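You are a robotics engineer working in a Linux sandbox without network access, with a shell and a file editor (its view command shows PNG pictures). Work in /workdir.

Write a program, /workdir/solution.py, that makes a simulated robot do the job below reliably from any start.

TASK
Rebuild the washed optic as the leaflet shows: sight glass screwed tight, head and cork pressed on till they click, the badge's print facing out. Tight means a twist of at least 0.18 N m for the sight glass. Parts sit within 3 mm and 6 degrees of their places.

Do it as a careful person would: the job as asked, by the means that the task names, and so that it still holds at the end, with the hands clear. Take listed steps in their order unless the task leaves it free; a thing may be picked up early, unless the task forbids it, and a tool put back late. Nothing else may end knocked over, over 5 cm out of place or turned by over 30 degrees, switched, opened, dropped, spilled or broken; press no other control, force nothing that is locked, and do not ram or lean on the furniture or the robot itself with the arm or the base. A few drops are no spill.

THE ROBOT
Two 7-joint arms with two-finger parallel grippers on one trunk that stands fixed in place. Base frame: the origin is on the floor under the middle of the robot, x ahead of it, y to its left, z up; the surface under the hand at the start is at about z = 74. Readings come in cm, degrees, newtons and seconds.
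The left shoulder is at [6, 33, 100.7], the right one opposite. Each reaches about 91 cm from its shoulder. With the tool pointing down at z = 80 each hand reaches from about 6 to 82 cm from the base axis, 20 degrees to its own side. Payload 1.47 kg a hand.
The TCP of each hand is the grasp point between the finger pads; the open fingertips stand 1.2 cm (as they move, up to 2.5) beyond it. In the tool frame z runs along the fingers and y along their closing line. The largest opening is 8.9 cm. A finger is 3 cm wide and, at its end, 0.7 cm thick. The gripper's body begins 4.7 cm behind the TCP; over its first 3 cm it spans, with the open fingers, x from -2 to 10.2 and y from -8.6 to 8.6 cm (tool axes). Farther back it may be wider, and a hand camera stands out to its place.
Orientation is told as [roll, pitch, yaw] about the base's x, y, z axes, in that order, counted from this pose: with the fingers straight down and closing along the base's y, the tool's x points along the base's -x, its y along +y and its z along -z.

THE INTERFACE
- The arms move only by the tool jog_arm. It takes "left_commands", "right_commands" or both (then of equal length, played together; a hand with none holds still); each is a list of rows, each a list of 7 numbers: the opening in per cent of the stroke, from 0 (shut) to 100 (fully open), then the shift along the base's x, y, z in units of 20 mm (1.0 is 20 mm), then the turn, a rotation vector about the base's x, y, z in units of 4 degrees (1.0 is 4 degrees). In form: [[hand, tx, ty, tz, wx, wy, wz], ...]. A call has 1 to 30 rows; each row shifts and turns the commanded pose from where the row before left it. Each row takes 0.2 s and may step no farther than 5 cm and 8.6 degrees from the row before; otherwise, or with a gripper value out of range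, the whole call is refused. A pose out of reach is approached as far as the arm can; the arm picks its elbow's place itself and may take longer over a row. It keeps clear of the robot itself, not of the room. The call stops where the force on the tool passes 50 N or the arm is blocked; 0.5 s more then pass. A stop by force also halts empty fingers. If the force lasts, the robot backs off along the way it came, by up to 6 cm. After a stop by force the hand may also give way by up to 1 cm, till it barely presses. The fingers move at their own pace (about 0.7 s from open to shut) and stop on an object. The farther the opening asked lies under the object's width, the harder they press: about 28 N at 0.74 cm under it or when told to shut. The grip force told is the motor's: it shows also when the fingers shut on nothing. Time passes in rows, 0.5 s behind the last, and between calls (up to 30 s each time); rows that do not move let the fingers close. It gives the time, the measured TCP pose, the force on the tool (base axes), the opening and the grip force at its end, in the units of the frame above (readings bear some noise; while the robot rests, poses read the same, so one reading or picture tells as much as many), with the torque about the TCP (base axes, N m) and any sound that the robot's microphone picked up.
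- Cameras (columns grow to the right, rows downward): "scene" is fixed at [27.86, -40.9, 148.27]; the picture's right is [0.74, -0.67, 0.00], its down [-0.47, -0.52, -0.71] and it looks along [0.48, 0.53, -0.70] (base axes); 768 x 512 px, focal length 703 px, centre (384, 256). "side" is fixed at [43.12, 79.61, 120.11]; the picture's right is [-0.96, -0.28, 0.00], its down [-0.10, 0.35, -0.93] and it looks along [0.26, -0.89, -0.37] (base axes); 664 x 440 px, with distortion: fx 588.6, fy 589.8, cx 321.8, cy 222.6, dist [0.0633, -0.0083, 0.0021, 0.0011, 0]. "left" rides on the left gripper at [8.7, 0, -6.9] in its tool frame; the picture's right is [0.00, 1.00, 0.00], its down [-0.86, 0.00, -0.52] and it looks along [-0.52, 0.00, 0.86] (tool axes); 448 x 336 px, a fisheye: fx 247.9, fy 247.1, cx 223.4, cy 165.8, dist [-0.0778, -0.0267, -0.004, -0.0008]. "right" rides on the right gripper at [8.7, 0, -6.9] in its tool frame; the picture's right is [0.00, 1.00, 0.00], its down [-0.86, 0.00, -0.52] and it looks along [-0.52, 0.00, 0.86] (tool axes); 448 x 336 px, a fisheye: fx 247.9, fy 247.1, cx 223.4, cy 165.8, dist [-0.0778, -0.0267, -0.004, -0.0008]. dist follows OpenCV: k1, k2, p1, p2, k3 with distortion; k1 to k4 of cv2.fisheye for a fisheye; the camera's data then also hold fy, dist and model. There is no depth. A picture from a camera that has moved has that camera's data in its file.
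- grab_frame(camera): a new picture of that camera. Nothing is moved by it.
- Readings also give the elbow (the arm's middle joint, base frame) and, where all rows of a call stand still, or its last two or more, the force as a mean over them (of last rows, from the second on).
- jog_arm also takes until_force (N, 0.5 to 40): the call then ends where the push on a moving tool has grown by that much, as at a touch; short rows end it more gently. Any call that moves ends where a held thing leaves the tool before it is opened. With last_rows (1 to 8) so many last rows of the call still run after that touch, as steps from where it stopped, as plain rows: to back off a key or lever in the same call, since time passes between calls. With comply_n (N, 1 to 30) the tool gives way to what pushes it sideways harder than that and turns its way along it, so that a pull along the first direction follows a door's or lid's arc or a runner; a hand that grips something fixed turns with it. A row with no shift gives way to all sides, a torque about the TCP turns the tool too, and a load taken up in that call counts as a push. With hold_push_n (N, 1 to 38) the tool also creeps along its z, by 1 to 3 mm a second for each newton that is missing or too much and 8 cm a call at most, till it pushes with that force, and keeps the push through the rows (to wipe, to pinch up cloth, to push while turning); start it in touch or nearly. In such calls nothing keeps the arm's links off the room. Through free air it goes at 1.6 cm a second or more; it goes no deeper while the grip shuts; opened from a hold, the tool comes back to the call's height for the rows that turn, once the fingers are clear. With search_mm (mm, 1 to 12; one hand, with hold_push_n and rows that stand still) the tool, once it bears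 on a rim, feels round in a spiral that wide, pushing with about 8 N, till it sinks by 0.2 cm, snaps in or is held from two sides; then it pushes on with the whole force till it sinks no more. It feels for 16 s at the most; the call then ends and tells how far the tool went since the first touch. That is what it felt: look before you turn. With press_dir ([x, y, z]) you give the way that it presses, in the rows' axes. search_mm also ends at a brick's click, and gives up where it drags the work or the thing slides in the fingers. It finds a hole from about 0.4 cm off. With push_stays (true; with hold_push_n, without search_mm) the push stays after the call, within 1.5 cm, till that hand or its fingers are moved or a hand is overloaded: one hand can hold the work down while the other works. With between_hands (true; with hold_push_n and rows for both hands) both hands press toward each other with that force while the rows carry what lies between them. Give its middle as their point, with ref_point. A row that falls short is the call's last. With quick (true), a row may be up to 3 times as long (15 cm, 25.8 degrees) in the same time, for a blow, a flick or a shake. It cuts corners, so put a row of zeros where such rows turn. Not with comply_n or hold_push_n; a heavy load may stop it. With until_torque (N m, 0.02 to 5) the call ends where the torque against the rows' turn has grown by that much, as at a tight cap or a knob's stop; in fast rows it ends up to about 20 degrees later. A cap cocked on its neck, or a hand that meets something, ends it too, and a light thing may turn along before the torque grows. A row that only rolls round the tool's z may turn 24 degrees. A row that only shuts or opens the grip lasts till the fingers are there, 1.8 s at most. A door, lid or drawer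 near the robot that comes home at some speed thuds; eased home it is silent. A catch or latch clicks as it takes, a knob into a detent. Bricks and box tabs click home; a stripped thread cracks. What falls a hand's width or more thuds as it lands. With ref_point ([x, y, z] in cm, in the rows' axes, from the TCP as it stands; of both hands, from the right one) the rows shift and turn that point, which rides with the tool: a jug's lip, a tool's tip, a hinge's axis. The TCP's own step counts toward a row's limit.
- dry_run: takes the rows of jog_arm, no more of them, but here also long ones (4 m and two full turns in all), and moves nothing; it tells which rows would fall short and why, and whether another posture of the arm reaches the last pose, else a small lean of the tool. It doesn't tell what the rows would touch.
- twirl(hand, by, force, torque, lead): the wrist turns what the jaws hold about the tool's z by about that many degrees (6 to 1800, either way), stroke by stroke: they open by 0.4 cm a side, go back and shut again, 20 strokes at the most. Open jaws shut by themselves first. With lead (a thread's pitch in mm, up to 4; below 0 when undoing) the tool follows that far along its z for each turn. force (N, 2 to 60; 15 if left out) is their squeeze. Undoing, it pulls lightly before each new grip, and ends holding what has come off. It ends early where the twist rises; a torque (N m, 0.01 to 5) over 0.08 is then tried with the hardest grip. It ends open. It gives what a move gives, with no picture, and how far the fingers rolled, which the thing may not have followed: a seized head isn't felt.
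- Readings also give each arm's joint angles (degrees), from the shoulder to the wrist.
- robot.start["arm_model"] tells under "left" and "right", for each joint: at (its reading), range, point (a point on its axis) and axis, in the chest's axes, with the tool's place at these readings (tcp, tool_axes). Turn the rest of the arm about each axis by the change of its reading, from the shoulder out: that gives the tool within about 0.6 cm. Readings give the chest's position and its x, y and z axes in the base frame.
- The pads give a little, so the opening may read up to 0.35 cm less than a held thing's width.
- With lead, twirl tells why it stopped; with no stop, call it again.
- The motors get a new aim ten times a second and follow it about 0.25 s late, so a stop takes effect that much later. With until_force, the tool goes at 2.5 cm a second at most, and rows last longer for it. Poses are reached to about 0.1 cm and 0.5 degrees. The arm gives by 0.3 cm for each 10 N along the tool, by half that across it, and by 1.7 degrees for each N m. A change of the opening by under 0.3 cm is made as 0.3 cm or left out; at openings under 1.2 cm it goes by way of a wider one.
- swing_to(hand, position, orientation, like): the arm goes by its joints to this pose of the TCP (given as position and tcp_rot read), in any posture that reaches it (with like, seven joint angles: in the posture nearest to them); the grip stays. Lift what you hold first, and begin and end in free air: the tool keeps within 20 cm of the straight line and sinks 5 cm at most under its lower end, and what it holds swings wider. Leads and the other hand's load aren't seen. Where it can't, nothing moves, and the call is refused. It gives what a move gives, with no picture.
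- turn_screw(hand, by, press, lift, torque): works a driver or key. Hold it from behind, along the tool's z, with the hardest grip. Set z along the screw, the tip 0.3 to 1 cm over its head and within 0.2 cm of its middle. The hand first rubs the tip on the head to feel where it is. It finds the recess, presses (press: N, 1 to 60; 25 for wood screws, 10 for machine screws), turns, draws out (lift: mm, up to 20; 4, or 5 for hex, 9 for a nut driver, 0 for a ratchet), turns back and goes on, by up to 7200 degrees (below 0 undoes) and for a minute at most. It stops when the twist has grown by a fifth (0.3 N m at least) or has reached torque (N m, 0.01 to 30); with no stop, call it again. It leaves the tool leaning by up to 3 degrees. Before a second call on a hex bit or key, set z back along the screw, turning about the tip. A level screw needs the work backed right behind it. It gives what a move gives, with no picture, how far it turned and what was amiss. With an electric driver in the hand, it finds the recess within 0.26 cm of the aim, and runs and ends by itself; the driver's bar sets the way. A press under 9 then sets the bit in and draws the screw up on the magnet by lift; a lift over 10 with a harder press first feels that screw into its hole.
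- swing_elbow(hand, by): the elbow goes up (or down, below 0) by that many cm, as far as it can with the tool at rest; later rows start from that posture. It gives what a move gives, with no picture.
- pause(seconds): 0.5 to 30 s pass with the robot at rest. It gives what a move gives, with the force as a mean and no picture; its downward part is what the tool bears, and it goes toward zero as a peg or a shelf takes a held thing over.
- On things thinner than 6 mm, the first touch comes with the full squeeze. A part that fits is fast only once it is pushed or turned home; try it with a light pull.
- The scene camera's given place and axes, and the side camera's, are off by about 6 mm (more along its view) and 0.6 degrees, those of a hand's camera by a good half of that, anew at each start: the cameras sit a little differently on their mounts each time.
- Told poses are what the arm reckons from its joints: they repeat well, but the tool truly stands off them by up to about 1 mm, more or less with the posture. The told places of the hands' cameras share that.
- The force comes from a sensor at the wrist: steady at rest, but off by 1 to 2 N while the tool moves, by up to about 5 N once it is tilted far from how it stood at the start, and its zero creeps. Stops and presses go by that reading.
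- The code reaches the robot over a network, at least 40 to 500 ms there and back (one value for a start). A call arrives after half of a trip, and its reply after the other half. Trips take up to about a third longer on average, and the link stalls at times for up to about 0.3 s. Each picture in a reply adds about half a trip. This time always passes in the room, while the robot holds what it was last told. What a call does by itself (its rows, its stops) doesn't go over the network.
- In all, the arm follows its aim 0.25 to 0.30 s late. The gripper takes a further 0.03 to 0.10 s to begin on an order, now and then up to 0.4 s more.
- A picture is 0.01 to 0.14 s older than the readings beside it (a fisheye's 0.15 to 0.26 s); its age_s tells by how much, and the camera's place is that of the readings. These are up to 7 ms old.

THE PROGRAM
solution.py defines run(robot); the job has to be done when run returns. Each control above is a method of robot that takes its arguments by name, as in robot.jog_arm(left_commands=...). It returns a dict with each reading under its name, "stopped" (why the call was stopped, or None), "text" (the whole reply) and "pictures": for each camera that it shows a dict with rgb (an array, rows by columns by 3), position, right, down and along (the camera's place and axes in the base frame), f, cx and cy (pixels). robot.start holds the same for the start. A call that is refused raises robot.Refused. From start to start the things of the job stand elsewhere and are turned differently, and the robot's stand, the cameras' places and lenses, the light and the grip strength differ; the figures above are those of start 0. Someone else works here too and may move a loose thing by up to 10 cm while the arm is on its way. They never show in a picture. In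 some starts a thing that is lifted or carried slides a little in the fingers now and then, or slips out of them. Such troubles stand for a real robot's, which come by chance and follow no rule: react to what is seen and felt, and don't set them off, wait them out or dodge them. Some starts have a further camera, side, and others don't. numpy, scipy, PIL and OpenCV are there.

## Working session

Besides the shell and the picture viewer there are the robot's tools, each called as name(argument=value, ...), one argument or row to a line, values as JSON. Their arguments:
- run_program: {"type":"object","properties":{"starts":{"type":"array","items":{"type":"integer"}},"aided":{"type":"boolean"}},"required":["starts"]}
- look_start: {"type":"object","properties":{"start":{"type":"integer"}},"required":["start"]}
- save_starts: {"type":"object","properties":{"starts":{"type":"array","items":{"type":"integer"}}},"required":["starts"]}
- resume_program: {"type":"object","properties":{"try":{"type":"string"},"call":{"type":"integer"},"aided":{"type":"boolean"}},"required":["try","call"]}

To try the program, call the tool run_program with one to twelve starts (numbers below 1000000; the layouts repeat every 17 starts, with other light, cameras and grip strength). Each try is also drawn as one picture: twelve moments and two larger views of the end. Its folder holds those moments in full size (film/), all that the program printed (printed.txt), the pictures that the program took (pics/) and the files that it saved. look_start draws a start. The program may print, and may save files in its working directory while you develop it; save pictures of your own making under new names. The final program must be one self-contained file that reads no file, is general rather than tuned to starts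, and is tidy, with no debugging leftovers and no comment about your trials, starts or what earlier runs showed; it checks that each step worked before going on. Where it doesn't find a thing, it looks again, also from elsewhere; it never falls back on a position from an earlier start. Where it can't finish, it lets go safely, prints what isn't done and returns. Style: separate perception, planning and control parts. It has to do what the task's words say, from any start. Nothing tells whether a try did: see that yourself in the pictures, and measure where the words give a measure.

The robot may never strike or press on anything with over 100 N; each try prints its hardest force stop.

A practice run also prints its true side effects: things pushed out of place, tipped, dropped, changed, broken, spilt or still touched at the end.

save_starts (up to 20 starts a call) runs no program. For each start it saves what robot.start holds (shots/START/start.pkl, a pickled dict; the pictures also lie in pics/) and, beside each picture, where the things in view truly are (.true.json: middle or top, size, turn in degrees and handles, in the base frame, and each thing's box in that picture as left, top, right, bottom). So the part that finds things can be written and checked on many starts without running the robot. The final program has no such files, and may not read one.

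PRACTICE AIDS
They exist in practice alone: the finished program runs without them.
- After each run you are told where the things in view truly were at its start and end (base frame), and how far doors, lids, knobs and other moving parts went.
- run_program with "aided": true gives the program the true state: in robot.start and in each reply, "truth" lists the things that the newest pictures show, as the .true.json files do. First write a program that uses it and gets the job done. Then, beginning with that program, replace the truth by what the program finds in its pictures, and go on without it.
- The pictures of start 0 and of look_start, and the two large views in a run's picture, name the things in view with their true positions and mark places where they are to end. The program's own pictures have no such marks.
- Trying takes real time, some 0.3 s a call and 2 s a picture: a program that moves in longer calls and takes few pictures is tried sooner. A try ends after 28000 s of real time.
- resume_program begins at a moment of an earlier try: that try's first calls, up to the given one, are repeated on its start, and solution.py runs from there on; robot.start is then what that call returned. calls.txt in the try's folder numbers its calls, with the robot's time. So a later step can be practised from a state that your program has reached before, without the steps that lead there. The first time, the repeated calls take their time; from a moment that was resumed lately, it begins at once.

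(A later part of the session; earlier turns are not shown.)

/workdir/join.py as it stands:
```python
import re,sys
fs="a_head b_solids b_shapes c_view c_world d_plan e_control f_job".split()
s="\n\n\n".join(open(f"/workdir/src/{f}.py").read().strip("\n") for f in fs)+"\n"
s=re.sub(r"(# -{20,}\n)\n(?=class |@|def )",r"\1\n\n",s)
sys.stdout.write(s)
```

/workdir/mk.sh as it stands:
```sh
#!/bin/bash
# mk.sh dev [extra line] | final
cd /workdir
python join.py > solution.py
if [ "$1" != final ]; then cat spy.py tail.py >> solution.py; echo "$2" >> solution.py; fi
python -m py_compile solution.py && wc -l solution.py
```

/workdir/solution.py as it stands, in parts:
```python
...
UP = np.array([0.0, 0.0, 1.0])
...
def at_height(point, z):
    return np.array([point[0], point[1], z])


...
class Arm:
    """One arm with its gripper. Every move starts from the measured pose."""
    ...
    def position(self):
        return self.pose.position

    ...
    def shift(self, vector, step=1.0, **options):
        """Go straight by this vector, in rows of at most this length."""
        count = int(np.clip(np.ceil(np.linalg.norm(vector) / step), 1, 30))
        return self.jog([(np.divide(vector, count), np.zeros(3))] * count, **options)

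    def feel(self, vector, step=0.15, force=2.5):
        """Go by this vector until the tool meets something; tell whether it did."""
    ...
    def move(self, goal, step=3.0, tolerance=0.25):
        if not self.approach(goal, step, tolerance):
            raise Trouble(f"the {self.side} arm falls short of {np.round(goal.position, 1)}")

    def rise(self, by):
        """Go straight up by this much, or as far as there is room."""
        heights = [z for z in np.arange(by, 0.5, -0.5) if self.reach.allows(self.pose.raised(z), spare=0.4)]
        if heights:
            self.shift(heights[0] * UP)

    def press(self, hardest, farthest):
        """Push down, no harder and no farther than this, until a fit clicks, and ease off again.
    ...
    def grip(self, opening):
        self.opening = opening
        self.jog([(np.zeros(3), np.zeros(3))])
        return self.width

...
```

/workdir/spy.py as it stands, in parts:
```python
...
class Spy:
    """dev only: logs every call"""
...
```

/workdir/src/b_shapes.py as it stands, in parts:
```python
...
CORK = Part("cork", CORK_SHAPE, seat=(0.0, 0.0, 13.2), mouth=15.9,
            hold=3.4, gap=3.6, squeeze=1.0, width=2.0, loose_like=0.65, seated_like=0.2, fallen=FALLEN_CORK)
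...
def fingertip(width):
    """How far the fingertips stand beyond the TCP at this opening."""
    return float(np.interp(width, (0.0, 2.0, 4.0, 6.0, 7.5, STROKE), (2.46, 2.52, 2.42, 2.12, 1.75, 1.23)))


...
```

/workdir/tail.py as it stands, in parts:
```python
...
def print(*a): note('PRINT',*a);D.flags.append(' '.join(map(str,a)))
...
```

```bash
cd /workdir && cat > x_85.py <<'EOF'

def run(robot):
    robot = Spy(robot)
    s = robot.start
    side = min(("left","right"), key=lambda k: s[k+"_position"][2])
    print(side, s[side+"_position"], s[side+"_tcp_rot"], s[side+"_force"], s[side+"_width"], [l for l in s["text"].splitlines() if l.startswith("heard")])
    arm = Arm(robot, side)
    C = arm.position.copy()
    up = arm.reach.upright
    arm.press(38, FAR)
    print("held press", arm.latched)
    arm.grip(CORK.gap); arm.rise(4.0)
    for _ in range(2):
        arm.move(up(at_height(C, 93.9)), tolerance=0.12); arm.grip(1.55); arm.feel(-2.6*UP)
        print("cork top", arm.position[2]-fingertip(1.55))
        arm.press(38, 0.4); print("tip press", arm.latched); arm.grip(CORK.gap)
        arm.move(up(at_height(C, 96.0)), tolerance=0.12); arm.grip(0.0); arm.feel(-3.6*UP)
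        print("head top", arm.position[2]-fingertip(0.0)); arm.shift(2*UP)
EOF
./mk.sh final >/dev/null; cat spy.py >> solution.py; echo "FAR=1.3" >> solution.py; cat x_85.py >> solution.py; grep -n "^CORK\|^HEAD" -A4 src/b_shapes.py; sed -n 78,131p src/b_shapes.py
```

```text
51:HEAD_SHAPE = (rod(2.17, 0.0, 1.1, "grey side"), Cone((2.17, 1.65), (1.1, 1.5), "shaded grey", "grey"),
52-              Cone((1.65, 0.57), (1.5, 1.85), "grey", "grey"), rod(0.57, 1.85, 4.37, "steel side", "steel"))
53:CORK_SHAPE = (Cone((1.1, 0.94), (0.0, 2.4), "cork side", "cork", bore=0.6, inside="bore"),)
54-BADGE_SHAPE = (Box((-0.15, -0.14), (-1.8, 1.8), (0.0, 3.4), "print", "grey side"),
55-               Box((-0.14, 0.15), (-1.8, 1.8), (0.0, 3.4), "grey side", "grey side"))
56-
57-TASTER_RADIUS, TASTER_HEIGHT = 2.45, 7.0
--
120:HEAD = Part("head", HEAD_SHAPE, seat=(0.0, 0.0, 11.5), mouth=12.2,
121-            hold=4.7, gap=3.0, squeeze=0.0, width=1.15, loose_like=0.42, seated_like=0.33)
122:CORK = Part("cork", CORK_SHAPE, seat=(0.0, 0.0, 13.2), mouth=15.9,
123-            hold=3.4, gap=3.6, squeeze=1.0, width=2.0, loose_like=0.65, seated_like=0.2, fallen=FALLEN_CORK)
124-BADGE = Part("badge", BADGE_SHAPE, seat=(SLOT_X, 0.0, SLOT_FLOOR), mouth=SLOT_TOP, nest=(5.8, -0.2, 0.5),
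125-             hold=4.5, gap=5.0, squeeze=2.8, width=3.6, loose_like=0.55, seated_like=0.48, fallen=FALLEN_BADGE)
126-PARTS = (RING, SPINDLE, SPRING, GLASS, HEAD, CORK, BADGE)
FALLEN_SPINDLE = Fallen((rod(0.3, 0.0, 7.6, "stem"), rod(0.8, 3.2, 3.7, "white", "white side")),
                        rests=((97.3, 1.27), (81.0, 0.3)), depth=0.45, holds=(6.3, 7.2, 5.3, 1.6, 0.5),
                        like=0.48, spread=(0.5, 0.5, 0.0, 10.0, 10.0, 10.0))
FALLEN_SPRING = Fallen(SPRING_SHAPE, rests=((90.0, 0.6),), depth=0.55, holds=(2.6, 3.1, 0.4), like=0.3, turns=(0.0,))
FALLEN_GLASS = Fallen((rod(1.78, 0.0, 0.55, "grey side", bore=1.58, inside="grey side"),
                       rod(2.0, 0.55, 1.27, "shaded grey", "grey side", bore=1.58, inside="grey side"),
                       rod(1.8, 1.27, 4.2, "tube", bore=1.5, inside="tube")),
                      rests=((95.0, 2.1),), depth=1.2, holds=(3.4, 3.9), like=0.55, turns=(0.0,))
FALLEN_CORK = Fallen((replace(CORK_SHAPE[0], top="cork side"),
                      Cone((0.95, 0.79), (0.05, 2.35), "cork", "cork side", bore=0.78, at=(-0.25, 0.0))),
                     rests=((93.8, 1.1),), depth=0.7, holds=(2.3, 2.8), like=0.62)
FALLEN_BADGE = Fallen((Box((-0.15, 0.15), (-1.8, 1.8), (0.0, 3.4), "ink", "ink"),
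                       Box((-0.16, -0.15), (-1.5, 1.5), (0.3, 3.1), "lit print", "ink"),
                       Box((-0.17, -0.16), (-1.3, 1.3), (1.9, 2.6), "ink", "ink")),
                      rests=((90.0, 0.15),), depth=0.25, holds=(3.1, 3.6, 1.0), like=0.6,
                      turns=(0.0, 90.0, 180.0, 270.0))


@dataclass(frozen=True)
class Part:
    name: str
    shape: tuple
    seat: tuple         # of its foot on the stand
    mouth: float        # how high on the stand its foot first meets what it goes into
    hold: float         # how high above its foot the TCP takes it
    gap: float          # the opening that clears it
    squeeze: float      # the opening asked to hold it
    width: float        # the opening read while it is held
    loose_like: float   # the least likeness in a close picture where it is loose
    seated_like: float  # and where it is seated
    nest: tuple = None  # of its foot on the tray, if it is kept there
    fallen: Fallen = None  # if it can fall over


RING = Part("sealing ring", RING_SHAPE, seat=(0.0, 0.0, FLOOR + 0.05), mouth=RIM, nest=(0.0, 0.0, POST_TOP),
            hold=2.5, gap=4.6, squeeze=1.6, width=1.9, loose_like=0.62, seated_like=0.6)
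SPINDLE = Part("valve spindle", SPINDLE_SHAPE, seat=(0.0, 0.0, 4.3), mouth=FLOOR, nest=(5.8, -5.8, 0.5),
               hold=8.1, gap=2.5, squeeze=0.0, width=0.6, loose_like=0.5, seated_like=0.45, fallen=FALLEN_SPINDLE)
SPRING = Part("spring", SPRING_SHAPE, seat=(0.0, 0.0, 8.0), mouth=11.9, nest=(0.0, -5.8, TRAY_TOP),
              hold=4.0, gap=2.5, squeeze=0.6, width=1.2, loose_like=0.3, seated_like=0.23, fallen=FALLEN_SPRING)
GLASS = Part("sight glass", GLASS_SHAPE, seat=(0.0, 0.0, 8.0), mouth=RIM,
             hold=4.6, gap=5.5, squeeze=2.8, width=3.55, loose_like=0.45, seated_like=0.15, fallen=FALLEN_GLASS)
HEAD = Part("head", HEAD_SHAPE, seat=(0.0, 0.0, 11.5), mouth=12.2,
            hold=4.7, gap=3.0, squeeze=0.0, width=1.15, loose_like=0.42, seated_like=0.33)
CORK = Part("cork", CORK_SHAPE, seat=(0.0, 0.0, 13.2), mouth=15.9,
            hold=3.4, gap=3.6, squeeze=1.0, width=2.0, loose_like=0.65, seated_like=0.2, fallen=FALLEN_CORK)
BADGE = Part("badge", BADGE_SHAPE, seat=(SLOT_X, 0.0, SLOT_FLOOR), mouth=SLOT_TOP, nest=(5.8, -0.2, 0.5),
             hold=4.5, gap=5.0, squeeze=2.8, width=3.6, loose_like=0.55, seated_like=0.48, fallen=FALLEN_BADGE)
PARTS = (RING, SPINDLE, SPRING, GLASS, HEAD, CORK, BADGE)
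FULL_TRAY = TRAY + tuple(solid.shifted(*part.nest) for part in (SPINDLE, SPRING, BADGE) for solid in part.shape)

STROKE = 8.9
CAMERA = Box((2.0, 10.4), (-2.5, 2.5), (-12.0, -4.7), "finger", "finger")
```

resume_program(
  try="072_start85",
  call=453,
)

```text
start 85: the program ran to its end; ended at 943 s after 50 calls; force stops 0; side effects: none; picture: runs/073_start85/film.png
truly, at the start (base frame, cm): sealing ring middle [63.5, 26.2, 77.2], turned 91.0 degrees; valve spindle middle [69.5, 20.0, 78.3], turned 90.0 degrees; coil spring middle [63.7, 20.0, 77.7], turned 90.0 degrees; measure badge middle [69.5, 25.6, 76.2], turned -90.0 degrees; sight glass middle [65.2, -12.3, 76.1], turned -94.0 degrees; optic head middle [73.6, 8.0, 76.2], turned -17.0 degrees; cork sleeve middle [80.1, 3.7, 75.2], turned 122.0 degrees; tasting glass middle [58.0, -20.5, 77.5], turned 90.0 degrees
truly, at the end (base frame, cm): sealing ring middle [61.4, 8.1, 81.8], turned -17.0 degrees; valve spindle middle [61.5, 8.0, 82.1], turned 86.0 degrees; coil spring middle [61.5, 8.0, 83.5], turned 88.0 degrees; measure badge middle [69.5, 25.6, 76.2], turned -90.0 degrees; sight glass middle [61.5, 8.0, 84.1], turned -17.0 degrees; optic head middle [61.5, 8.0, 87.7], turned -56.0 degrees; cork sleeve middle [61.5, 8.0, 88.4], turned -52.0 degrees; tasting glass middle [58.0, -20.5, 77.5], turned 90.0 degrees; tasting glass middle [66.8, -20.5, 77.5], turned 90.0 degrees; leaflet middle [94.5, 11.4, 87.3], turned -89.0 degrees; tasting glass middle [75.6, -20.5, 77.5], turned 90.0 degrees; scrap tray middle [76.5, 41.0, 75.3], turned -90.0 degrees; red miniature middle [75.5, -29.0, 79.3], turned -90.0 degrees
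left [61.5, 7.97, 91.94] [0.0, 0.0, -0.1] [-0.3, -0.1, -1.1] 2.16 []
held press False
cork top 89.6335
tip press False
head top 89.96000000000001
cork top 89.62349999999999
tip press False
head top 89.92
```

```bash
cd /workdir && ./mk.sh final; cut -c1-200 runs/073_start85/calls.log
```

```text
1842 solution.py
1 860s l jog_ 4r g8.90 d[-0.07,0.03,-0.4] t[0.0,0.0,0.0]  -> [61.45,8.03,91.56] [0.0,0.0,-0.1] F[0.0,-0.1,-0.8] w8.87 g0.0 
2 862s l jog_ 4r g8.90 d[-0.06,0.03,-0.4] t[0.0,0.0,0.0]  -> [61.41,8.11,91.1] [0.0,0.0,-0.1] F[-0.3,-0.1,-0.9] w8.87 g0.0 
3 863s l jog_ 4r g8.90 d[-0.06,0.03,-0.4] t[0.0,0.0,0.0]  -> [61.34,8.05,90.71] [0.0,0.0,-0.1] F[-0.3,0.2,-0.9] w8.87 g0.1 
4 865s l jog_ 4r g8.90 d[-0.06,0.04,-0.4] t[0.0,0.0,0.0]  -> [61.26,8.11,90.34] [0.0,0.0,-0.1] F[-0.2,0.0,-1.0] w8.87 g0.0 
5 866s l jog_ 1r g3.60 d[0.0,0.0,0.0] t[0.0,0.0,0.0]  -> [61.26,8.11,90.35] [0.0,0.0,-0.1] F[0.0,0.1,-1.1] w3.64 g0.1 
6 868s l jog_ 4r g3.60 d[0.0,0.0,4.0] t[0.0,0.0,0.0]  -> [61.26,8.11,94.37] [0.0,0.0,-0.1] F[-0.2,0.7,-0.9] w3.64 g0.0 
7 869s l jog_ 1r g3.60 d[0.24,-0.14,-0.47] t[0.0,0.0,0.0]  -> [61.5,7.97,93.83] [0.0,0.0,-0.1] F[-0.1,-0.2,-0.7] w3.64 g0.1 
8 870s l jog_ 1r g1.55 d[0.0,0.0,0.0] t[0.0,0.0,0.0]  -> [61.51,7.98,93.82] [0.0,0.0,-0.1] F[-0.4,0.1,-0.7] w1.51 g0.0 
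9 874s l jog_ 18r g1.55 d[0.0,0.0,-2.6] t[0.0,0.0,0.0] {'until_force': 2.5} -> [61.51,7.96,92.14] [0.0,0.0,-0.1] F[-0.1,0.2,-0.5] w1.51 g0.0 ['stopped in row 15 (lef']
10 875s l jog_ 4r g1.55 d[-0.07,0.03,-0.4] t[0.0,0.0,0.0]  -> [61.51,7.96,92.12] [-0.1,-0.2,-0.1] F[-0.9,0.1,4.1] w1.51 g0.0 
11 876s l jog_ 4r g1.55 d[-0.09,0.03,-0.4] t[0.1,0.2,0.0]  -> [61.5,7.96,92.12] [-0.2,-0.6,-0.1] F[-0.5,0.4,9.1] w1.51 g0.0 
12 878s l jog_ 4r g1.55 d[-0.09,0.04,-0.4] t[0.2,0.6,0.0]  -> [61.52,7.94,92.11] [0.1,0.0,-0.1] F[-1.9,-0.6,15.3] w1.56 g0.4 
13 880s l jog_ 4r g1.55 d[-0.13,0.0,-0.4] t[-0.1,0.0,0.0]  -> [61.51,7.92,92.1] [0.1,-0.3,0.0] F[-0.7,1.5,19.3] w1.6 g1.8 
14 881s l jog_ 4r g1.55 d[-0.11,0.07,-0.4] t[-0.1,0.3,0.0]  -> [61.5,7.93,92.1] [0.0,-0.6,0.0] F[-0.6,0.5,23.4] w1.6 g1.3 
15 882s l jog_ 4r g1.55 d[-0.11,0.04,-0.4] t[0.0,0.6,0.0]  -> [61.52,7.93,92.09] [-0.2,-0.1,0.1] F[-0.7,1.6,29.3] w1.6 g1.7 
16 884s l jog_ 4r g1.55 d[-0.12,0.08,-0.4] t[0.2,0.1,0.0]  -> [61.5,7.96,92.09] [-0.4,-0.5,0.1] F[1.1,1.0,31.9] w1.63 g2.9 
17 886s l jog_ 4r g1.55 d[-0.06,0.07,-0.4] t[0.4,0.5,0.0]  -> [61.52,7.94,92.11] [-0.2,-0.1,-0.1] F[-1.1,0.0,38.2] w1.45 g4.2 
18 888s l jog_ 4r g1.55 d[0.1,-0.09,0.6] t[0.2,0.1,0.0]  -> [61.52,7.94,92.11] [-0.1,0.1,0.0] F[2.2,0.0,30.6] w1.45 g4.2 
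19 889s l jog_ 4r g1.55 d[0.21,-0.09,0.6] t[0.1,-0.1,0.0]  -> [61.55,7.93,92.11] [0.1,0.7,0.0] F[-0.4,0.5,23.6] w1.45 g4.2 
20 891s l jog_ 4r g1.55 d[0.14,-0.08,0.6] t[-0.1,-0.7,0.0]  -> [61.52,7.88,92.11] [0.6,0.7,0.0] F[0.7,-0.8,15.5] w1.36 g1.8 
21 892s l jog_ 4r g1.55 d[0.18,-0.12,0.6] t[-0.6,-0.7,0.0]  -> [61.51,7.89,92.11] [0.3,0.5,0.0] F[-0.6,0.1,8.8] w1.36 g2.1 
22 894s l jog_ 4r g1.55 d[0.13,-0.09,0.56] t[-0.3,-0.5,0.0]  -> [61.51,7.94,92.12] [0.2,0.3,0.0] F[-0.1,0.0,-0.3] w1.6 g0.1 ['stopped in row 4 (left hand): the held thing left the tool; the commanded 
23 895s l jog_ 1r g3.60 d[0.0,0.0,0.0] t[0.0,0.0,0.0]  -> [61.51,7.94,92.11] [0.2,0.3,0.0] F[-0.3,0.0,-0.8] w3.6 g0.1 
24 896s l jog_ 2r g3.60 d[-0.01,0.03,3.89] t[0.0,0.0,0.0]  -> [61.51,7.95,95.99] [0.2,0.2,-0.1] F[0.1,-0.1,-1.2] w3.6 g0.2 
25 898s l jog_ 1r g0.00 d[0.0,0.0,0.0] t[0.0,0.0,0.0]  -> [61.5,7.94,95.99] [0.2,0.2,-0.1] F[-0.1,-0.3,-1.1] w0.0 g21.7 
26 903s l jog_ 24r g0.00 d[0.0,0.0,-3.6] t[0.0,0.0,0.0] {'until_force': 2.5} -> [61.51,7.96,92.42] [0.2,0.2,-0.1] F[-0.3,-0.1,-0.7] w0.0 g21.7 
27 904s l jog_ 2r g0.00 d[0.0,0.0,2.0] t[0.0,0.0,0.0]  -> [61.49,7.95,94.45] [0.2,0.2,-0.1] F[-0.6,-0.3,-1.4] w0.0 g21.3 
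28 905s l jog_ 1r g0.00 d[0.01,0.02,-0.55] t[0.0,0.0,0.0]  -> [61.5,7.94,93.86] [0.2,0.3,-0.1] F[-0.4,-0.3,-0.9] w0.0 g22.3 
29 906s l jog_ 1r g1.55 d[0.0,0.0,0.0] t[0.0,0.0,0.0]  -> [61.55,7.97,93.83] [0.2,0.3,-0.1] F[-0.7,-0.3,-0.8] w1.48 g0.1 
30 910s l jog_ 18r g1.55 d[0.0,0.0,-2.6] t[0.0,0.0,0.0] {'until_force': 2.5} -> [61.52,8.0,92.13] [0.2,0.3,-0.1] F[-0.4,0.1,-0.5] w1.48 g0.0 ['stopped in row 15 (lef']
31 912s l jog_ 4r g1.55 d[-0.07,0.03,-0.4] t[0.0,0.0,0.0]  -> [61.49,8.01,92.13] [0.1,-0.1,0.0] F[0.6,0.0,4.2] w1.48 g0.1 
32 913s l jog_ 4r g1.55 d[-0.03,0.03,-0.4] t[0.1,0.4,0.0]  -> [61.51,7.99,92.12] [0.1,0.0,0.0] F[-1.4,0.9,9.6] w1.51 g0.3 
33 915s l jog_ 4r g1.55 d[-0.09,0.06,-0.4] t[0.1,0.3,0.0]  -> [61.51,7.98,92.11] [0.0,-0.1,0.0] F[-2.9,1.1,15.1] w1.51 g1.0 
34 916s l jog_ 4r g1.55 d[-0.15,0.07,-0.4] t[0.2,0.4,0.0]  -> [61.52,7.97,92.1] [0.1,0.1,0.0] F[-1.0,0.4,19.1] w1.56 g1.0 
35 918s l jog_ 4r g1.55 d[-0.11,0.05,-0.4] t[0.1,0.2,0.0]  -> [61.5,7.97,92.1] [0.0,-0.2,0.0] F[-0.1,0.0,23.5] w1.56 g1.5 
36 919s l jog_ 4r g1.55 d[-0.08,0.04,-0.4] t[0.2,0.5,0.0]  -> [61.51,7.95,92.09] [0.0,0.1,0.1] F[0.3,0.3,28.5] w1.6 g2.6 
37 921s l jog_ 4r g1.55 d[-0.06,0.05,-0.4] t[0.2,0.2,0.0]  -> [61.54,7.92,92.06] [0.3,0.3,0.1] F[-0.3,0.1,32.0] w1.6 g3.8 
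38 923s l jog_ 4r g1.55 d[-0.08,0.05,-0.4] t[-0.1,-0.0,0.0]  -> [61.51,7.92,92.07] [0.1,-0.3,0.0] F[0.1,0.4,38.2] w1.48 g2.4 
39 924s l jog_ 4r g1.55 d[0.14,-0.06,0.6] t[0.1,0.6,0.0]  -> [61.55,7.89,92.08] [0.4,0.7,0.0] F[0.8,-0.7,30.7] w1.45 g1.1 
40 926s l jog_ 4r g1.55 d[0.17,-0.1,0.6] t[-0.2,-0.4,0.0]  -> [61.55,7.91,92.08] [0.3,0.7,0.0] F[0.6,-0.4,23.1] w1.45 g0.7 
41 927s l jog_ 4r g1.55 d[0.18,-0.09,0.6] t[-0.1,-0.4,0.0]  -> [61.55,7.9,92.09] [0.4,0.8,0.0] F[0.6,-0.9,16.0] w1.39 g0.2 
42 929s l jog_ 4r g1.55 d[0.19,-0.12,0.6] t[-0.2,-0.5,0.0]  -> [61.58,7.91,92.1] [0.3,1.1,-0.1] F[-1.1,-0.4,9.4] w1.39 g0.0 
43 930s l jog_ 4r g1.55 d[0.14,-0.11,0.59] t[-0.1,-0.8,0.0]  -> [61.55,7.91,92.11] [0.6,0.3,-0.2] F[-1.2,0.7,2.1] w1.39 g0.1 
44 932s l jog_ 4r g1.55 d[0.02,-0.01,0.16] t[-0.4,0.0,0.0]  -> [61.57,7.94,92.11] [0.4,0.7,-0.2] F[-0.3,0.4,1.6] w1.39 g0.0 
45 933s l jog_ 4r g1.55 d[0.03,-0.01,0.13] t[-0.2,-0.4,0.0]  -> [61.65,7.93,92.22] [0.0,0.5,-0.2] F[-0.1,-0.1,-1.0] w1.39 g0.0 
46 934s l jog_ 1r g3.60 d[0.0,0.0,0.0] t[0.0,0.0,0.0]  -> [61.64,7.91,92.21] [0.2,0.1,-0.2] F[-0.3,0.0,-1.1] w3.6 g0.0 
47 935s l jog_ 2r g3.60 d[-0.14,0.06,3.79] t[0.0,0.0,0.0]  -> [61.47,7.96,95.98] [0.2,0.0,-0.2] F[-0.2,-0.4,-0.9] w3.6 g0.1 
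48 937s l jog_ 1r g0.00 d[0.0,0.0,0.0] t[0.0,0.0,0.0]  -> [61.48,7.97,96.01] [0.2,0.0,-0.2] F[-0.2,-0.3,-1.2] w0.0 g21.9 
49 942s l jog_ 24r g0.00 d[0.0,0.0,-3.6] t[0.0,0.0,0.0] {'until_force': 2.5} -> [61.53,7.96,92.38] [0.2,0.0,-0.2] F[-0.5,-0.1,-1.1] w0.0 g22.0 
50 943s l jog_ 2r g0.00 d[0.0,0.0,2.0] t[0.0,0.0,0.0]  -> [61.53,7.96,94.39] [0.1,0.0,-0.2] F[-0.4,0.0,-1.0] w0.0 g22.6 
```

```bash
cd /workdir && cat > solution.py <<'EOF'
def run(robot):
    for cam in ("left","scene"):
        d = robot.grab_frame(camera=cam)
        t = d.get("truth") or []
        if isinstance(t, dict): t = t["things"]
        print(cam, [(x["centre"], x["tilt"]) for x in t if "cork" in x["name"]])
EOF
cat src/d_plan.py
```

```text
# --------------------------------------------------------------------------
# Planning
# --------------------------------------------------------------------------

TIP = 2.44  # how far the fingertips stand beyond the TCP, unless the hand is wide open
ROLLS = range(15, 331, 15)  # of the wrist, from its stop
ELBOW_UP = (-20.0, -20.0, -15.0, 120.0, -10.0, 85.0, -150.0)  # from this posture the whole bar is in reach
STRAIGHT_ELBOW = 23.0  # bent back past this angle, the elbow locks


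@dataclass(frozen=True)
class Pose:
    """A pose of the TCP: fingers down, turned by yaw, then leant by a level rotation vector."""
    position: np.ndarray
    yaw: float = 0.0
    tilt: np.ndarray = field(default_factory=lambda: np.zeros(3))

    @property
    def lean(self):
        return np.linalg.norm(self.tilt)

    @property
    def matrix(self):
        return turned(self.tilt) @ turned(self.yaw * UP) @ np.diag([-1.0, 1.0, -1.0])

    def at(self, position):
        return replace(self, position=np.array(position, float))

    def raised(self, by):
        return self.at(self.position + by * UP)

    def to_base(self, points):
        return self.position + np.asarray(points) @ self.matrix.T

    def to_tool(self, points):
        return (np.asarray(points) - self.position) @ self.matrix

    def angle_to(self, other):
        return np.hypot(self.yaw - other.yaw, np.linalg.norm(self.tilt - other.tilt))

    def towards(self, other, share):
        mix = lambda a, b: a + share * (b - a)
        return Pose(mix(self.position, other.position), mix(self.yaw, other.yaw),
                    mix(self.tilt, other.tilt))


def leaning(direction, degrees):
    """The tilt that points the fingers this much towards a level direction."""
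    return degrees * np.cross(heading(direction), UP)


def straight_steps(start, goal, step):
    """Equal steps of (shift, turn). A turn too small for the arm to make is left out."""
    angle = start.angle_to(goal)
    if angle < 0.6:
        goal = start.at(goal.position)
    count = int(max(1, np.ceil(np.linalg.norm(goal.position - start.position) / step),
                    np.ceil(angle / 7.0)))
    poses = [start.towards(goal, k / count) for k in range(count + 1)]
    return [(b.position - a.position,
             Rotation.from_matrix(b.matrix @ a.matrix.T).as_rotvec(degrees=True))
            for a, b in zip(poses, poses[1:])]


class Reach:
    """What one arm reaches with its elbow up, worked out from the robot's arm model."""

    def __init__(self, start, side):
        model = start["arm_model"][side]
        points = np.array(model["point"])
        shoulder, elbow, wrist = points[1], points[3], points[5]
        hand = np.array(model["tcp"]) - wrist
        self.sign = 1.0 if side == "left" else -1.0
        self.shoulder = np.array(start["chest position"]) + shoulder @ np.array(start["chest axes"])
        self.length = np.linalg.norm(elbow - shoulder) + np.linalg.norm(wrist - elbow)
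        self.hand_length = abs(hand @ model["axis"][6])
        self.hand_offset = np.sqrt(hand @ hand - self.hand_length ** 2)
        self.lamps_from, self.under_lamps = np.inf, np.inf

    def mind_lamps(self, stand):
        """Lamps hang low behind the stand: there the TCP stays down, or the wrist leans back."""
        self.lamps_from, self.under_lamps = stand.position[0] + 3.0, stand.position[2] + 15.0

    def spare(self, pose):
        """How much farther the arm could stretch at this pose."""
        axis = pose.matrix[:, 2]
        span = pose.position - self.hand_length * axis - self.shoulder
        across = np.linalg.norm(np.cross(span, axis))
        return self.length - np.hypot(span @ axis, across - self.hand_offset)

    def allows(self, pose, spare=1.2):
        wrist = pose.to_base([0.0, 0.0, -self.hand_length])
        return self.spare(pose) >= spare and (pose.position[2] <= self.under_lamps or wrist[0] < self.lamps_from)

    def outward(self, position):
        return bearing(position - self.shoulder)

    def roll(self, position, yaw):
        """How far the wrist is rolled from its stop at this yaw."""
        return (self.sign * (yaw - self.outward(position)) + 3.0) % 360.0 - 3.0

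    def yaw(self, position, roll):
        return self.outward(position) + self.sign * roll

    def unwound(self, position, yaw):
        """This yaw, counted within the one full turn that the wrist can make here."""
        return self.yaw(position, self.roll(position, yaw))

    def upright(self, position):
        """The pose with the fingers down and as little yaw as the wrist allows."""
        return Pose(np.array(position, float), self.sign * max(0.0, self.sign * self.yaw(position, ROLLS[0])))

    def within_reach(self, pose, spare=1.2):
        """This pose, leant outwards as much as it takes to get there."""
        for lean in range(0, 60, 2):
            leant = replace(pose, tilt=pose.tilt + leaning(self.outward(pose.position), lean))
            if self.allows(leant, spare):
                return leant
        raise OutOfReach(f"{np.round(pose.position, 1)} is out of reach")

    def parking(self):
        return Pose(self.shoulder + [20.0, 20.0 * self.sign, 7.0], 65.0 * self.sign)

    def ready(self):
        return Pose(self.shoulder + [32.0, -13.0 * self.sign, 2.0])

    def lookouts(self, turn):
        """Poses from which the hand's camera takes in this side of the bar."""
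        poses = [self.upright(self.shoulder + [ahead, self.sign * across, 0.0])
                 for ahead, across in ((39.0, -8.0), (42.0, -25.0), (42.0, -43.0))]
        return [replace(pose, yaw=pose.yaw + self.sign * turn) for pose in poses]

    def climb(self, pose, height):
        """The corners of the way straight up (or down) from a pose to this height."""
        if abs(height - pose.position[2]) < 0.3:
            return []
        end = self.within_reach(pose.at(at_height(pose.position, height)))
        if pose.position[2] + 1.0 < self.under_lamps < height and end.angle_to(pose) > 0:
            return [end.at(at_height(end.position, self.under_lamps)), end]
        return [end]

    def route(self, start, goal, height):
        """The corners of a way from start to goal that crosses over at this height."""
        if level_distance(start.position, goal.position) < 0.5 and start.angle_to(goal) < 3.0:
            return []
        return self.climb(start, height) + self.climb(goal, height)[::-1]


def columns(tops, near, floor):
    """Points up the things whose tops these are, within a hand's size of a place."""
    tops = tops[np.linalg.norm(tops[:, :2] - near[:2], axis=1) < 20.0]
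    points = np.vstack([tops - drop * UP for drop in np.arange(0.0, CLUTTER_HEIGHT, 1.5)])
    return points[points[:, 2] > floor]


def room_for(pose, opening, points):
    return Body((*gripper(opening), CAMERA), pose.position, pose.matrix).distance(points)


def clearest(poses, opening, tops):
    """Of these poses, listed by preference, the one that leaves the hand most room."""
    points = columns(tops, poses[0].position, poses[0].position[2] - 5.0)
    merits = [min(room_for(pose, opening, points), 3.0) - 0.03 * rank - 0.06 * pose.lean
              for rank, pose in enumerate(poses)]
    return poses[int(np.argmax(merits))]


def viewpoint(reach, point, turn, opening, tops):
    """A pose with the TCP at this point, or as far above it as the hand needs, and the camera turned round it."""
    points = columns(tops, point, point[2] - 5.0)
    for rise in range(12):
        pose = reach.upright(point + rise * UP)
        pose = reach.within_reach(replace(pose, yaw=pose.yaw + reach.sign * turn))
        if room_for(pose, opening, points) > 1.5:
            break
    return pose


def grasps(reach, part, body):
    """The poses in which the fingers can take an upright part. They lean only about their closing line."""
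    place = body.position + part.hold * UP
    yaws = [reach.upright(place).yaw] + [reach.yaw(place, roll) for roll in ROLLS]
    if part is BADGE:
        yaws = [reach.unwound(place, body.yaw)]
    poses = []
    for yaw in yaws:
        way = yaw if heading(yaw) @ heading(reach.outward(place)) > 0 else yaw + 180.0
        leant = (Pose(place - 2.0 * np.sin(np.radians(lean)) * heading(way), yaw, leaning(way, lean))
                 for lean in range(0, 42, 2))
        poses += [pose for pose in leant if reach.allows(pose.raised(3.0), spare=1.0)][:1]
    return poses


def fallen_grasps(reach, part, body):
    """The poses that take a fallen part from above: first with the camera towards its top, then its foot."""
    way, poses = bearing(body.axis), []
    for turn, along in product((180.0, 0.0), part.fallen.holds):
        tips = body.to_base([part.fallen.depth, 0.0, along])
        roll = np.clip(reach.roll(tips, way + turn), ROLLS[0] - 5.0, ROLLS[-1] + 5.0)
        pose = Pose(tips + TIP * UP, reach.yaw(tips, roll), leaning(way, 90.0 - body.lean))
        pose = reach.within_reach(pose.raised(3.0), spare=1.0)
        poses.append(pose.at(tips - TIP * pose.matrix[:, 2]))
    return poses


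def ring_grasps(reach, ring):
    """The poses that take the ring across its outside, square to its plane and with the pads level."""
    middle = ring.to_base([0.0, 0.0, 0.25])
    if ring.lean < 5.0:
        poses = [reach.upright(middle)] + [Pose(middle, reach.yaw(middle, roll)) for roll in ROLLS]
    else:
        rolls = sorted(reach.roll(middle, bearing(ring.axis) + turn) for turn in (0.0, 180.0))
        poses = [Pose(middle, reach.yaw(middle, np.clip(roll, ROLLS[0], ROLLS[-1])), tilt_of(ring.axis))
                 for roll in rolls if ROLLS[0] - 8.0 < roll < ROLLS[-1] + 8.0]
    poses = [reach.within_reach(pose.raised(RING.hold), spare=0.7) for pose in poses]
    return [pose.at(middle - (RING.hold - 0.25) * pose.matrix[:, 2]) for pose in poses]


def free_place(reaches, tops, level):
    """The place on the bar with most room around it that these arms reach with the fingers down."""
    places = [np.array([x, y, level]) for x in (42.0, 45.0, 48.0) for y in np.arange(-16.0, 17.0, 4.0)]
    places = [place for place in places if all(reach.allows(Pose(place + 12.0 * UP)) for reach in reaches)]
    room = cKDTree(tops[:, :2]).query(np.array(places)[:, :2])[0]
    return places[int(np.argmax(np.minimum(room, 12.0) + 0.02 * np.array(places)[:, 0]))]


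def hold_of(grasp, body):
    """How the hand stands to the foot of a part that it grips; the pads centre it between them."""
    offset, across = grasp.position - body.position, grasp.matrix[:, 1]
    return grasp.at(offset - (offset @ across) * across)


def righted_hold(part, grasp, body):
    """How the hand will stand to the foot of a fallen part once that is upright; None if the grasp is unfit."""
    camera, _, fingers = grasp.matrix.T @ body.matrix
    tcp, tips = body.to_own(grasp.to_base([0.0 * UP, TIP * UP]))
    if camera[2] < 0.0 or fingers[2] > 0.04 or abs(fingers[1]) > 0.05 or tips[2] < part.fallen.holds[0] - 0.3:
        return None
    return Pose(tcp * [1.0, 0.0, 1.0], 180.0, leaning(0.0, np.degrees(np.arccos(-fingers[2]))))


def choose_grasp(reach, part, body, opening, tops, missed):
    """The grasp with most room; if possible one unlike those that missed, and one that can right a fallen part."""
    if body.lies:
        points = columns(tops, body.middle, body.middle[2] - 0.1)
        poses = [pose for pose in fallen_grasps(reach, part, body) if room_for(pose, opening, points) > 0.0]
    else:
        poses = grasps(reach, part, body)
    if not poses:
        raise Trouble(f"the hand cannot get at the {part.name}")
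    alike = lambda a, b: level_distance(a.position, b.position) < 0.35 and a.angle_to(b) < 25.0
    poses = [pose for pose in poses if not any(alike(pose, other) for other in missed)] or poses
    poses = [pose for pose in poses if body.lies and righted_hold(part, pose, body)] or poses
    return clearest(poses, opening, tops)


def tipped(hold, most):
    """This hold, with the part tipped about its foot until the hand leans no more than this."""
    less = hold.tilt * min(0.0, most / max(hold.lean, 1.0) - 1.0)
    return Pose(turned(less) @ hold.position, hold.yaw, hold.tilt + less)


def carrying(hold, foot, yaw):
    """The pose, at this yaw, in which a part held so has its foot at this place."""
    turn = turned((yaw - hold.yaw) * UP)
    return Pose(foot + turn @ hold.position, yaw, turn @ hold.tilt)


class Aim:
    """Where about its expected place an opening lies, learnt from the places where a part was blocked.

    Spread and play are told along the pads, where a part's place in the hand is less sure, and across them.
    In a mouth that is a funnel of this slope, a part sinks the deeper the nearer it is to the middle.
    """
    SPREAD, CELL, SCATTER = np.array([0.09, 0.06]), 0.02, 0.04

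    def __init__(self, yaw, play, funnel):
        self.turn, self.play, self.funnel = turned(yaw * UP)[:, :2], np.array(play), funnel
        span = np.arange(-0.7, 0.7, self.CELL)
        self.offsets = np.stack(np.meshgrid(span, span, indexing="ij"), axis=-1)
        self.odds = (1.0 + np.sum((self.offsets / self.SPREAD) ** 2, axis=-1) / 4.0) ** -3
        self.drift, self.depths = np.zeros(2), []

    def best(self):
        odds = self.odds
        if self.depths:
            odds = odds * (1.0 + np.var(self.depths, axis=0) / self.SCATTER ** 2) ** -len(self.depths)
        odds = ndimage.gaussian_filter(odds, np.hypot(0.6 * self.play, self.SCATTER) / self.CELL, mode="constant")
        return self.turn @ (self.offsets.reshape(-1, 2)[np.argmax(odds)] - self.drift)

    def blocked(self, aimed, landed):
        self.drift += 0.3 * ((landed - aimed) @ self.turn - self.drift)
        miss = np.abs(self.offsets - landed @ self.turn)
        self.odds *= 1.0 - 0.95 / (1.0 + (miss / self.play).max(axis=-1) ** 6)
        self.depths.append(self.funnel * np.linalg.norm(miss, axis=-1).clip(max=0.3) - landed[2])
```

resume_program(
  try="072_start85",
  call=453,
  aided=true,
)

```text
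start 85: the program ran to its end; ended at 859 s after 2 calls; force stops 0; side effects: measure cork is still touched; picture: runs/074_start85/film.png
truly, at the start (base frame, cm): sealing ring middle [63.5, 26.2, 77.2], turned 91.0 degrees; valve spindle middle [69.5, 20.0, 78.3], turned 90.0 degrees; coil spring middle [63.7, 20.0, 77.7], turned 90.0 degrees; measure badge middle [69.5, 25.6, 76.2], turned -90.0 degrees; sight glass middle [65.2, -12.3, 76.1], turned -94.0 degrees; optic head middle [73.6, 8.0, 76.2], turned -17.0 degrees; cork sleeve middle [80.1, 3.7, 75.2], turned 122.0 degrees; tasting glass middle [58.0, -20.5, 77.5], turned 90.0 degrees
truly, at the end (base frame, cm): sealing ring middle [61.4, 8.1, 81.8], turned -17.0 degrees; valve spindle middle [61.5, 8.0, 82.1], turned 86.0 degrees; coil spring middle [61.5, 8.0, 83.5], turned 88.0 degrees; measure badge middle [69.5, 25.6, 76.2], turned -90.0 degrees; sight glass middle [61.5, 8.0, 84.1], turned -17.0 degrees; optic head middle [61.5, 8.0, 87.7], turned -56.0 degrees; cork sleeve middle [61.5, 8.0, 89.7], turned -52.0 degrees; tasting glass middle [58.0, -20.5, 77.5], turned 90.0 degrees; tasting glass middle [66.8, -20.5, 77.5], turned 90.0 degrees; leaflet middle [94.5, 11.4, 87.3], turned -89.0 degrees; tasting glass middle [75.6, -20.5, 77.5], turned 90.0 degrees; scrap tray middle [76.5, 41.0, 75.3], turned -90.0 degrees; red miniature middle [75.5, -29.0, 79.3], turned -90.0 degrees
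left [([61.5, 8.0, 89.7], 180)]
scene [([61.5, 8.0, 89.7], 180)]
```

```bash
cd /workdir && ./mk.sh final; cat src/c_world.py; sed -n 58,77p src/b_shapes.py
```

```text
1842 solution.py


def locate(views, body, hiders=(), ground="bar", spread=(0.5, 0.5, 0.0, 0.0, 0.0, 0.0)):
    """Fit a body to the views by its shifts and turns that have a spread; give (likeness, body)."""
    free, middle = np.eye(6)[:, np.nonzero(spread)[0]], body.middle
    placed = lambda values: body.moved(*np.split(free @ values, 2), pivot=middle)
    values = refine(views, lambda values: (placed(values), None), spread @ free, hiders, ground)
    return likeness(views, placed(values), hiders, ground), placed(values)


def best_of(found, least):
    """The most likely body of these (likeness, body), if it is likely enough."""
    score, body = max(found, key=lambda pair: pair[0], default=(0.0, None))
    return body if score > least else None


BAR_LEVEL = 74.0
BAR_MIDDLE, BAR_HALF = (62.0, 0.0), (28.0, 40.0)  # the stretch of the bar that the arms can work on
SWEEP = (16.0, 28.0)
MOUNT_SPREAD = (0.35, 0.35, 0.35, 0.4, 0.4, 0.4)
CLUTTER_HEIGHT = 24.0  # taken for what no camera sees over


def bar_grid(cell, z):
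    spans = (np.arange(middle - half - 4.0, middle + half + 4.0, cell)
             for middle, half in zip(BAR_MIDDLE, BAR_HALF))
    return np.stack(np.meshgrid(*spans, [z], indexing="ij"), axis=-1)[:, :, 0]


def on_bar(place):
    return bool(np.all(np.abs(place[:2] - BAR_MIDDLE) < BAR_HALF))


def find_tasters(views, level):
    """The clear tasting glasses, known by the thin dark circles of their lips."""
    cell = 0.15
    points = bar_grid(cell, level + TASTER_HEIGHT)
    radii = np.hypot(*np.mgrid[-22:23, -22:23]) * cell

    def around(layer, radius):
        circle = np.float32(np.abs(radii - radius) < 0.13)
        return cv2.filter2D(layer, -1, circle / circle.sum())

    score, count = 0.0, 0.5
    for view in views:
        lines = view.sample(view.lines(), points)
        score += around(lines, TASTER_RADIUS) - np.maximum(around(lines, TASTER_RADIUS - 0.7),
                                                           around(lines, TASTER_RADIUS + 0.7))
        count += around(view.sample(1.0, points), TASTER_RADIUS)
    score /= count
    lips = points[(score == ndimage.maximum_filter(score, size=25)) & (score > 0.2)]
    return [Body((rod(TASTER_RADIUS, 0.0, TASTER_HEIGHT, "pane"),), at_height(lip, level)) for lip in lips]


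def carve(views, level):
    """The tops of whatever stands on the bar: a place is free above where the bar is seen past it."""
    tops = bar_grid(0.7, level + CLUTTER_HEIGHT).reshape(-1, 3)
    for view in views:
        bare = view.bare()
        for z in level + np.arange(CLUTTER_HEIGHT):
            higher = np.flatnonzero(tops[:, 2] > z)
            tops[higher[view.sample(bare, tops[higher] * [1, 1, 0] + z * UP) > 0.5], 2] = z
    return tops[tops[:, 2] > level]


class Scene:
    """What is known of the stand, the tray, the parts and all else on the bar."""

    def __init__(self):
        self.level = BAR_LEVEL
        self.stand = self.tray = None
        self.loose, self.fitted = {}, []
        self.vain = {part: [] for part in PARTS}  # where each part has been sought in vain since it was last seen
        self.clutter = np.zeros((0, 3))
        self.first, self.first_views = {}, []  # the parts and the whole bar before the work began

    def seat(self, part):
        return Body(part.shape, self.stand.to_base(part.seat), self.stand.matrix)

    def nest(self, part):
        return Body(part.shape, self.tray.to_base(part.nest), self.tray.matrix)

    def at_seat(self, part):
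        return part in self.loose and np.allclose(self.loose[part].position, self.seat(part).position)

    def fixtures(self):
        return [body for body in (self.stand, self.tray) if body] + [self.seat(part) for part in self.fitted]

    def bodies(self, but=None):
        return self.fixtures() + [body for part, body in self.loose.items() if part is not but]

    def obstacles(self, but=None):
        """Points on the tops of all things but this part."""
        return np.vstack([self.clutter, *(body.skin() for body in self.bodies(but))])

    def top(self, but=None):
        """The height above which things can be carried across."""
        return max(self.level + 10.0, *(body.corners()[:, 2].max() for body in self.bodies(but)))

    def ground(self, place):
        """The paint that shows behind what rests at this place."""
        if place[2] < self.level + 0.25:
            return "bar"
        return "grey" if level_distance(place, self.stand.position) < 6.0 else "shaded board"

    def can_stand(self, part, body):
        """Whether this place is on the bar and clear of the stand and of the tray, unless the part is kept there."""
        room = min(fixture.distance([body.position + 0.7 * UP]) for fixture in (self.stand, self.tray))
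        return on_bar(body.position) and (room > 0.5 or bool(part.nest))

    def ranked(self, part, found):
        """These (likeness, body), best first; a likeness counts for less where the part was sought in vain."""
        visits = lambda body: sum(level_distance(place, body.middle) < 2.5 for place in self.vain[part])
        return sorted(((score * 0.8 ** visits(body), body) for score, body in found), key=lambda pair: -pair[0])

    def find_fixture(self, views, shape, near, least):
        """The stand or the tray, however it is turned, within an arm's sweep of this place, or None."""
        seek = lambda body, half: scan(views, body, half, self.fixtures(), tile=8.0)
        for yaw in sorted(range(-150, 181, 30), key=abs):
            rough = best_of(seek(Body(shape, at_height(near, self.level), turned(yaw * UP)), SWEEP), least)
            if rough:
                turns = [pair for turn in (-30.0, -15.0, 0.0, 15.0, 30.0)
                         for pair in seek(rough.moved(turn=turn * UP), (4.0, 4.0))]
                return best_of(turns, least) or rough
        return None

    def centre_stand(self, views):
        """Place the stand and a camera's mount roughly: in views from all round, the mount's error cancels."""
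        found = [best_of(scan([view], self.stand, (2.0, 2.0)), 0.0) or self.stand for view in views]
        self.stand = replace(self.stand, position=np.mean([body.position for body in found], axis=0))
        views[0].lens.mount[:3] += np.mean([(self.stand.position - body.position) @ view.told_axes
                                            for view, body in zip(views, found)], axis=0)

    def calibrate(self, views, spread):
        """Fit the mount of one camera together with the stand's x, y and yaw."""
        stand, mount = self.stand, views[0].lens.mount
        placed = lambda values: stand.moved(at_height(values, 0.0), values[2] * UP)
        values = refine(views, lambda values: (placed(values), mount + values[3:]),
                        [*np.maximum(spread, 0.001), *MOUNT_SPREAD], blurs=(3.0, 1.5, 0.0))
        self.stand, views[0].lens.mount = placed(values), mount + values[3:]

    def seen_level(self, view):
        """The height of the bar, if the camera sits at its told height on the hand."""
        return self.level - (view.frame()[0] - view.told_place)[2]

    def set_level(self, level, view):
        """Take the height of the bar as felt: pictures cannot tell it from that of the camera."""
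        rise = (level - self.level) * UP
        view.lens.mount[:3] += rise @ view.told_axes
        self.stand, self.tray, self.level = self.stand.moved(rise), self.tray.moved(rise), level

    def read_tray(self, views):
        """Fit the tray closely, see which way the badge's print faces in it, and tell whether it is the tray."""
        tray = replace(self.tray, shape=FULL_TRAY)
        tray = best_of(scan(views, tray, (2.0, 2.0), [self.stand]), 0.0) or tray
        score, tray = locate(views, tray, [self.stand], spread=(0.7, 0.7, 0.0, 0.0, 0.0, 4.0))
        self.tray = replace(tray, shape=TRAY)
        self.loose.update((part, self.nest(part)) for part in PARTS if part.nest)
        self.loose[BADGE] = max((self.nest(BADGE).moved(turn=yaw * UP) for yaw in (0.0, 180.0)),
                                key=lambda badge: likeness(views, badge, [self.tray], "shaded board"))
        return score > 0.3

    def find_standing(self, views, parts):
        """Share out the places on the bar that look like these parts among them."""
        hiders = self.fixtures() + [body for part, body in self.loose.items() if part not in parts]
        options = []
        for part in parts:
            places = scan(views, Body(part.shape, at_height(BAR_MIDDLE, self.level)), BAR_HALF, hiders, tile=8.0)
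            likely = [(score, body) for score, body in places if score > 0.45 and self.can_stand(part, body)]
            options.append(self.ranked(part, likely)[:4] + [(0.0, None)])
        apart = lambda choice: all(level_distance(a.position, b.position) > 2.0
                                   for (_, a), (_, b) in combinations(choice, 2) if a and b)
        best = max(filter(apart, product(*options)), key=lambda choice: sum(score for score, _ in choice))
        self.loose.update((part, body) for part, (_, body) in zip(parts, best) if body)

    def map_clutter(self, views):
        """Note all that stands about, apart from the things whose shapes are known."""
        tops = carve(views, self.level)
        known = cKDTree(np.vstack([body.skin() for body in self.bodies()])[:, :2])
        tops = tops[known.query(tops[:, :2])[0] > 1.5]
        self.clutter = np.vstack([tops, *(taster.skin() for taster in find_tasters(views, self.level))])

    def spot(self, views, part, last, reach):
        """The upright part as close views show it within reach of where it last was, or None."""
        hiders, ground = self.fixtures(), self.ground(last.position)
        others = [body.position for other, body in self.loose.items() if other is not part]
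        least = part.loose_like + 0.07 * (len(views) == 1)
        for _, body in scan(views, last, (reach, reach), hiders, ground, tile=4.0)[:4]:
            if not self.can_stand(part, body) or any(level_distance(body.position, other) < 1.5 for other in others):
                continue
            if part is not SPRING:  # whose glinting wire has no steady edges
                _, body = locate(views, body, hiders, ground)
            elif level_distance(body.position, last.position) < 0.5:
                body = last
            if (likeness(views[-1:], body, hiders, ground) or likeness(views, body, hiders, ground)) > least:
                return body
        return None

    def under(self, points):
        """The points of the tray's top, or else of the bar, under these."""
        low, high = TRAY[0].bounds
        own = self.tray.to_own(points)
        on_tray = np.all((own > low) & (own < high) | (UP > 0), axis=-1, keepdims=True)
        return points * [1.0, 1.0, 0.0] + (self.level + TRAY_TOP * on_tray) * UP

    def changed_places(self, views, part):
        """Where the bar and the tray have changed since the first survey, unless another part accounts for it."""
        known = [self.stand, *map(self.seat, self.fitted)]
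        known += [body for places in (self.first, self.loose) for other, body in places.items() if other is not part]
        places = self.under(bar_grid(0.4, 0.0))
        points, changes = places + 0.6 * UP, []
        for view in views:
            change = view.sample(view.change(self.first_views, self.level), points)
            changes.append(np.ma.masked_where(view.sample(view.past(known), points) < 0.99, change))
        change = np.ma.median(np.ma.stack(changes), axis=0).filled(0.0)
        peaks = (change == ndimage.maximum_filter(change, size=15)) & (change > 0.15)
        return list(places[peaks][np.argsort(-change[peaks])])

    def spot_fallen(self, views, part, place):
        """The ways in which close views show the part on its side near this place, as (likeness, body)."""
        fallen, hiders, views = part.fallen, self.bodies(but=part), [view.softened() for view in views]
        place = self.under(place)
        ground = self.ground(place)
        fit = lambda body: locate(views, body, hiders, ground, fallen.spread)
        guesses = (fallen.body(place, way, fallen.rests[0]) for way in range(0, 360, 24))
        rough = sorted((pair for guess in guesses for pair in scan(views, guess, (2.5, 2.5), hiders, ground)[:1]),
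                       key=lambda pair: -pair[0])
        body = best_of((fit(body) for _, body in rough[:3]), 0.0)
        found = [fit(fallen.body(at_height(body.middle, place[2]), bearing(body.axis) + turn, rest))
                 for turn in fallen.turns for rest in fallen.rests if body]
        return [(score, replace(body, matrix=toppled(bearing(body.axis), body.lean)))
                for score, body in found if score > fallen.like]

    def spot_dropped(self, views, part, place):
        """The ways in which close views show the part near this place, upright too, as (likeness, body)."""
        nested = part.nest and level_distance(place, self.nest(part).position) < 2.5
        upright = self.spot(views, part, self.first[part] if nested else Body(part.shape, self.under(place)), 2.5)
        found = self.spot_fallen(views, part, place) if part.fallen else []
        if upright:
            soft = [view.softened() for view in views]
            found.append((likeness(soft, upright, self.fixtures(), self.ground(upright.position)), upright))
        return found

    def spot_ring(self, views, reach):
        """The ring, lying flat or askew on anything within reach of its last place, or None."""
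        last = self.loose[RING].position
        best = lambda bodies, reach: sorted(
            (pair for body in bodies for pair in scan(views, body, (reach, reach), (), "shaded board")[:1]),
            key=lambda pair: -pair[0])[:3]
        levels = self.level + np.arange(0.0, RIM + 0.6, 0.75)
        flat = best_of(best((Body(RING.shape, at_height(last, level)) for level in levels), reach), 0.2)
        if flat is None:
            return None
        guesses = [flat] + [flat.moved(turn=20.0 * heading(way)) for way in range(0, 360, 45)]
        fits = [locate(views, body, self.fixtures(), self.ground(body.position), (0.5, 0.5, 0.5, 12.0, 12.0, 0.0))
                for _, body in best(guesses, 1.0)]
        ring, post = best_of(fits, RING.loose_like), self.nest(RING).position[2]
        if ring and ring.lean < 5.0 and abs(ring.position[2] - post) < 0.25:  # flat on its post
            return Body(RING.shape, at_height(ring.position, post))
        return ring

    def ring_in_cup(self, views):
        return locate(views, self.seat(RING), [self.stand], "grey", (0.2, 0.2, 0.3, 10.0, 10.0, 0.0))[1]


@dataclass(frozen=True)
class Fallen:
    """A part that lies on its side, with its own -x uppermost."""
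    shape: tuple        # as the light then paints it
    rests: tuple        # the ways it can lie: the lean of its axis and the height of its foot
    depth: float        # how far past its axis the fingertips go
    holds: tuple        # how far from its foot the fingers can take it; to set it upright, no less than the first
    like: float         # the least likeness in close pictures
    turns: tuple = (0.0, 180.0)                     # that leave it looking much the same
    spread: tuple = (0.5, 0.5, 0.0, 0.0, 0.0, 10.0)  # of its shifts and turns from a rest

    def body(self, under, way, rest):
        """As it lies with its middle above this point and its top pointing this way."""
        lean, height = rest
        body = Body(self.shape, under + height * UP, toppled(way, lean))
        return body.moved(at_height(under - body.middle, 0.0))
```

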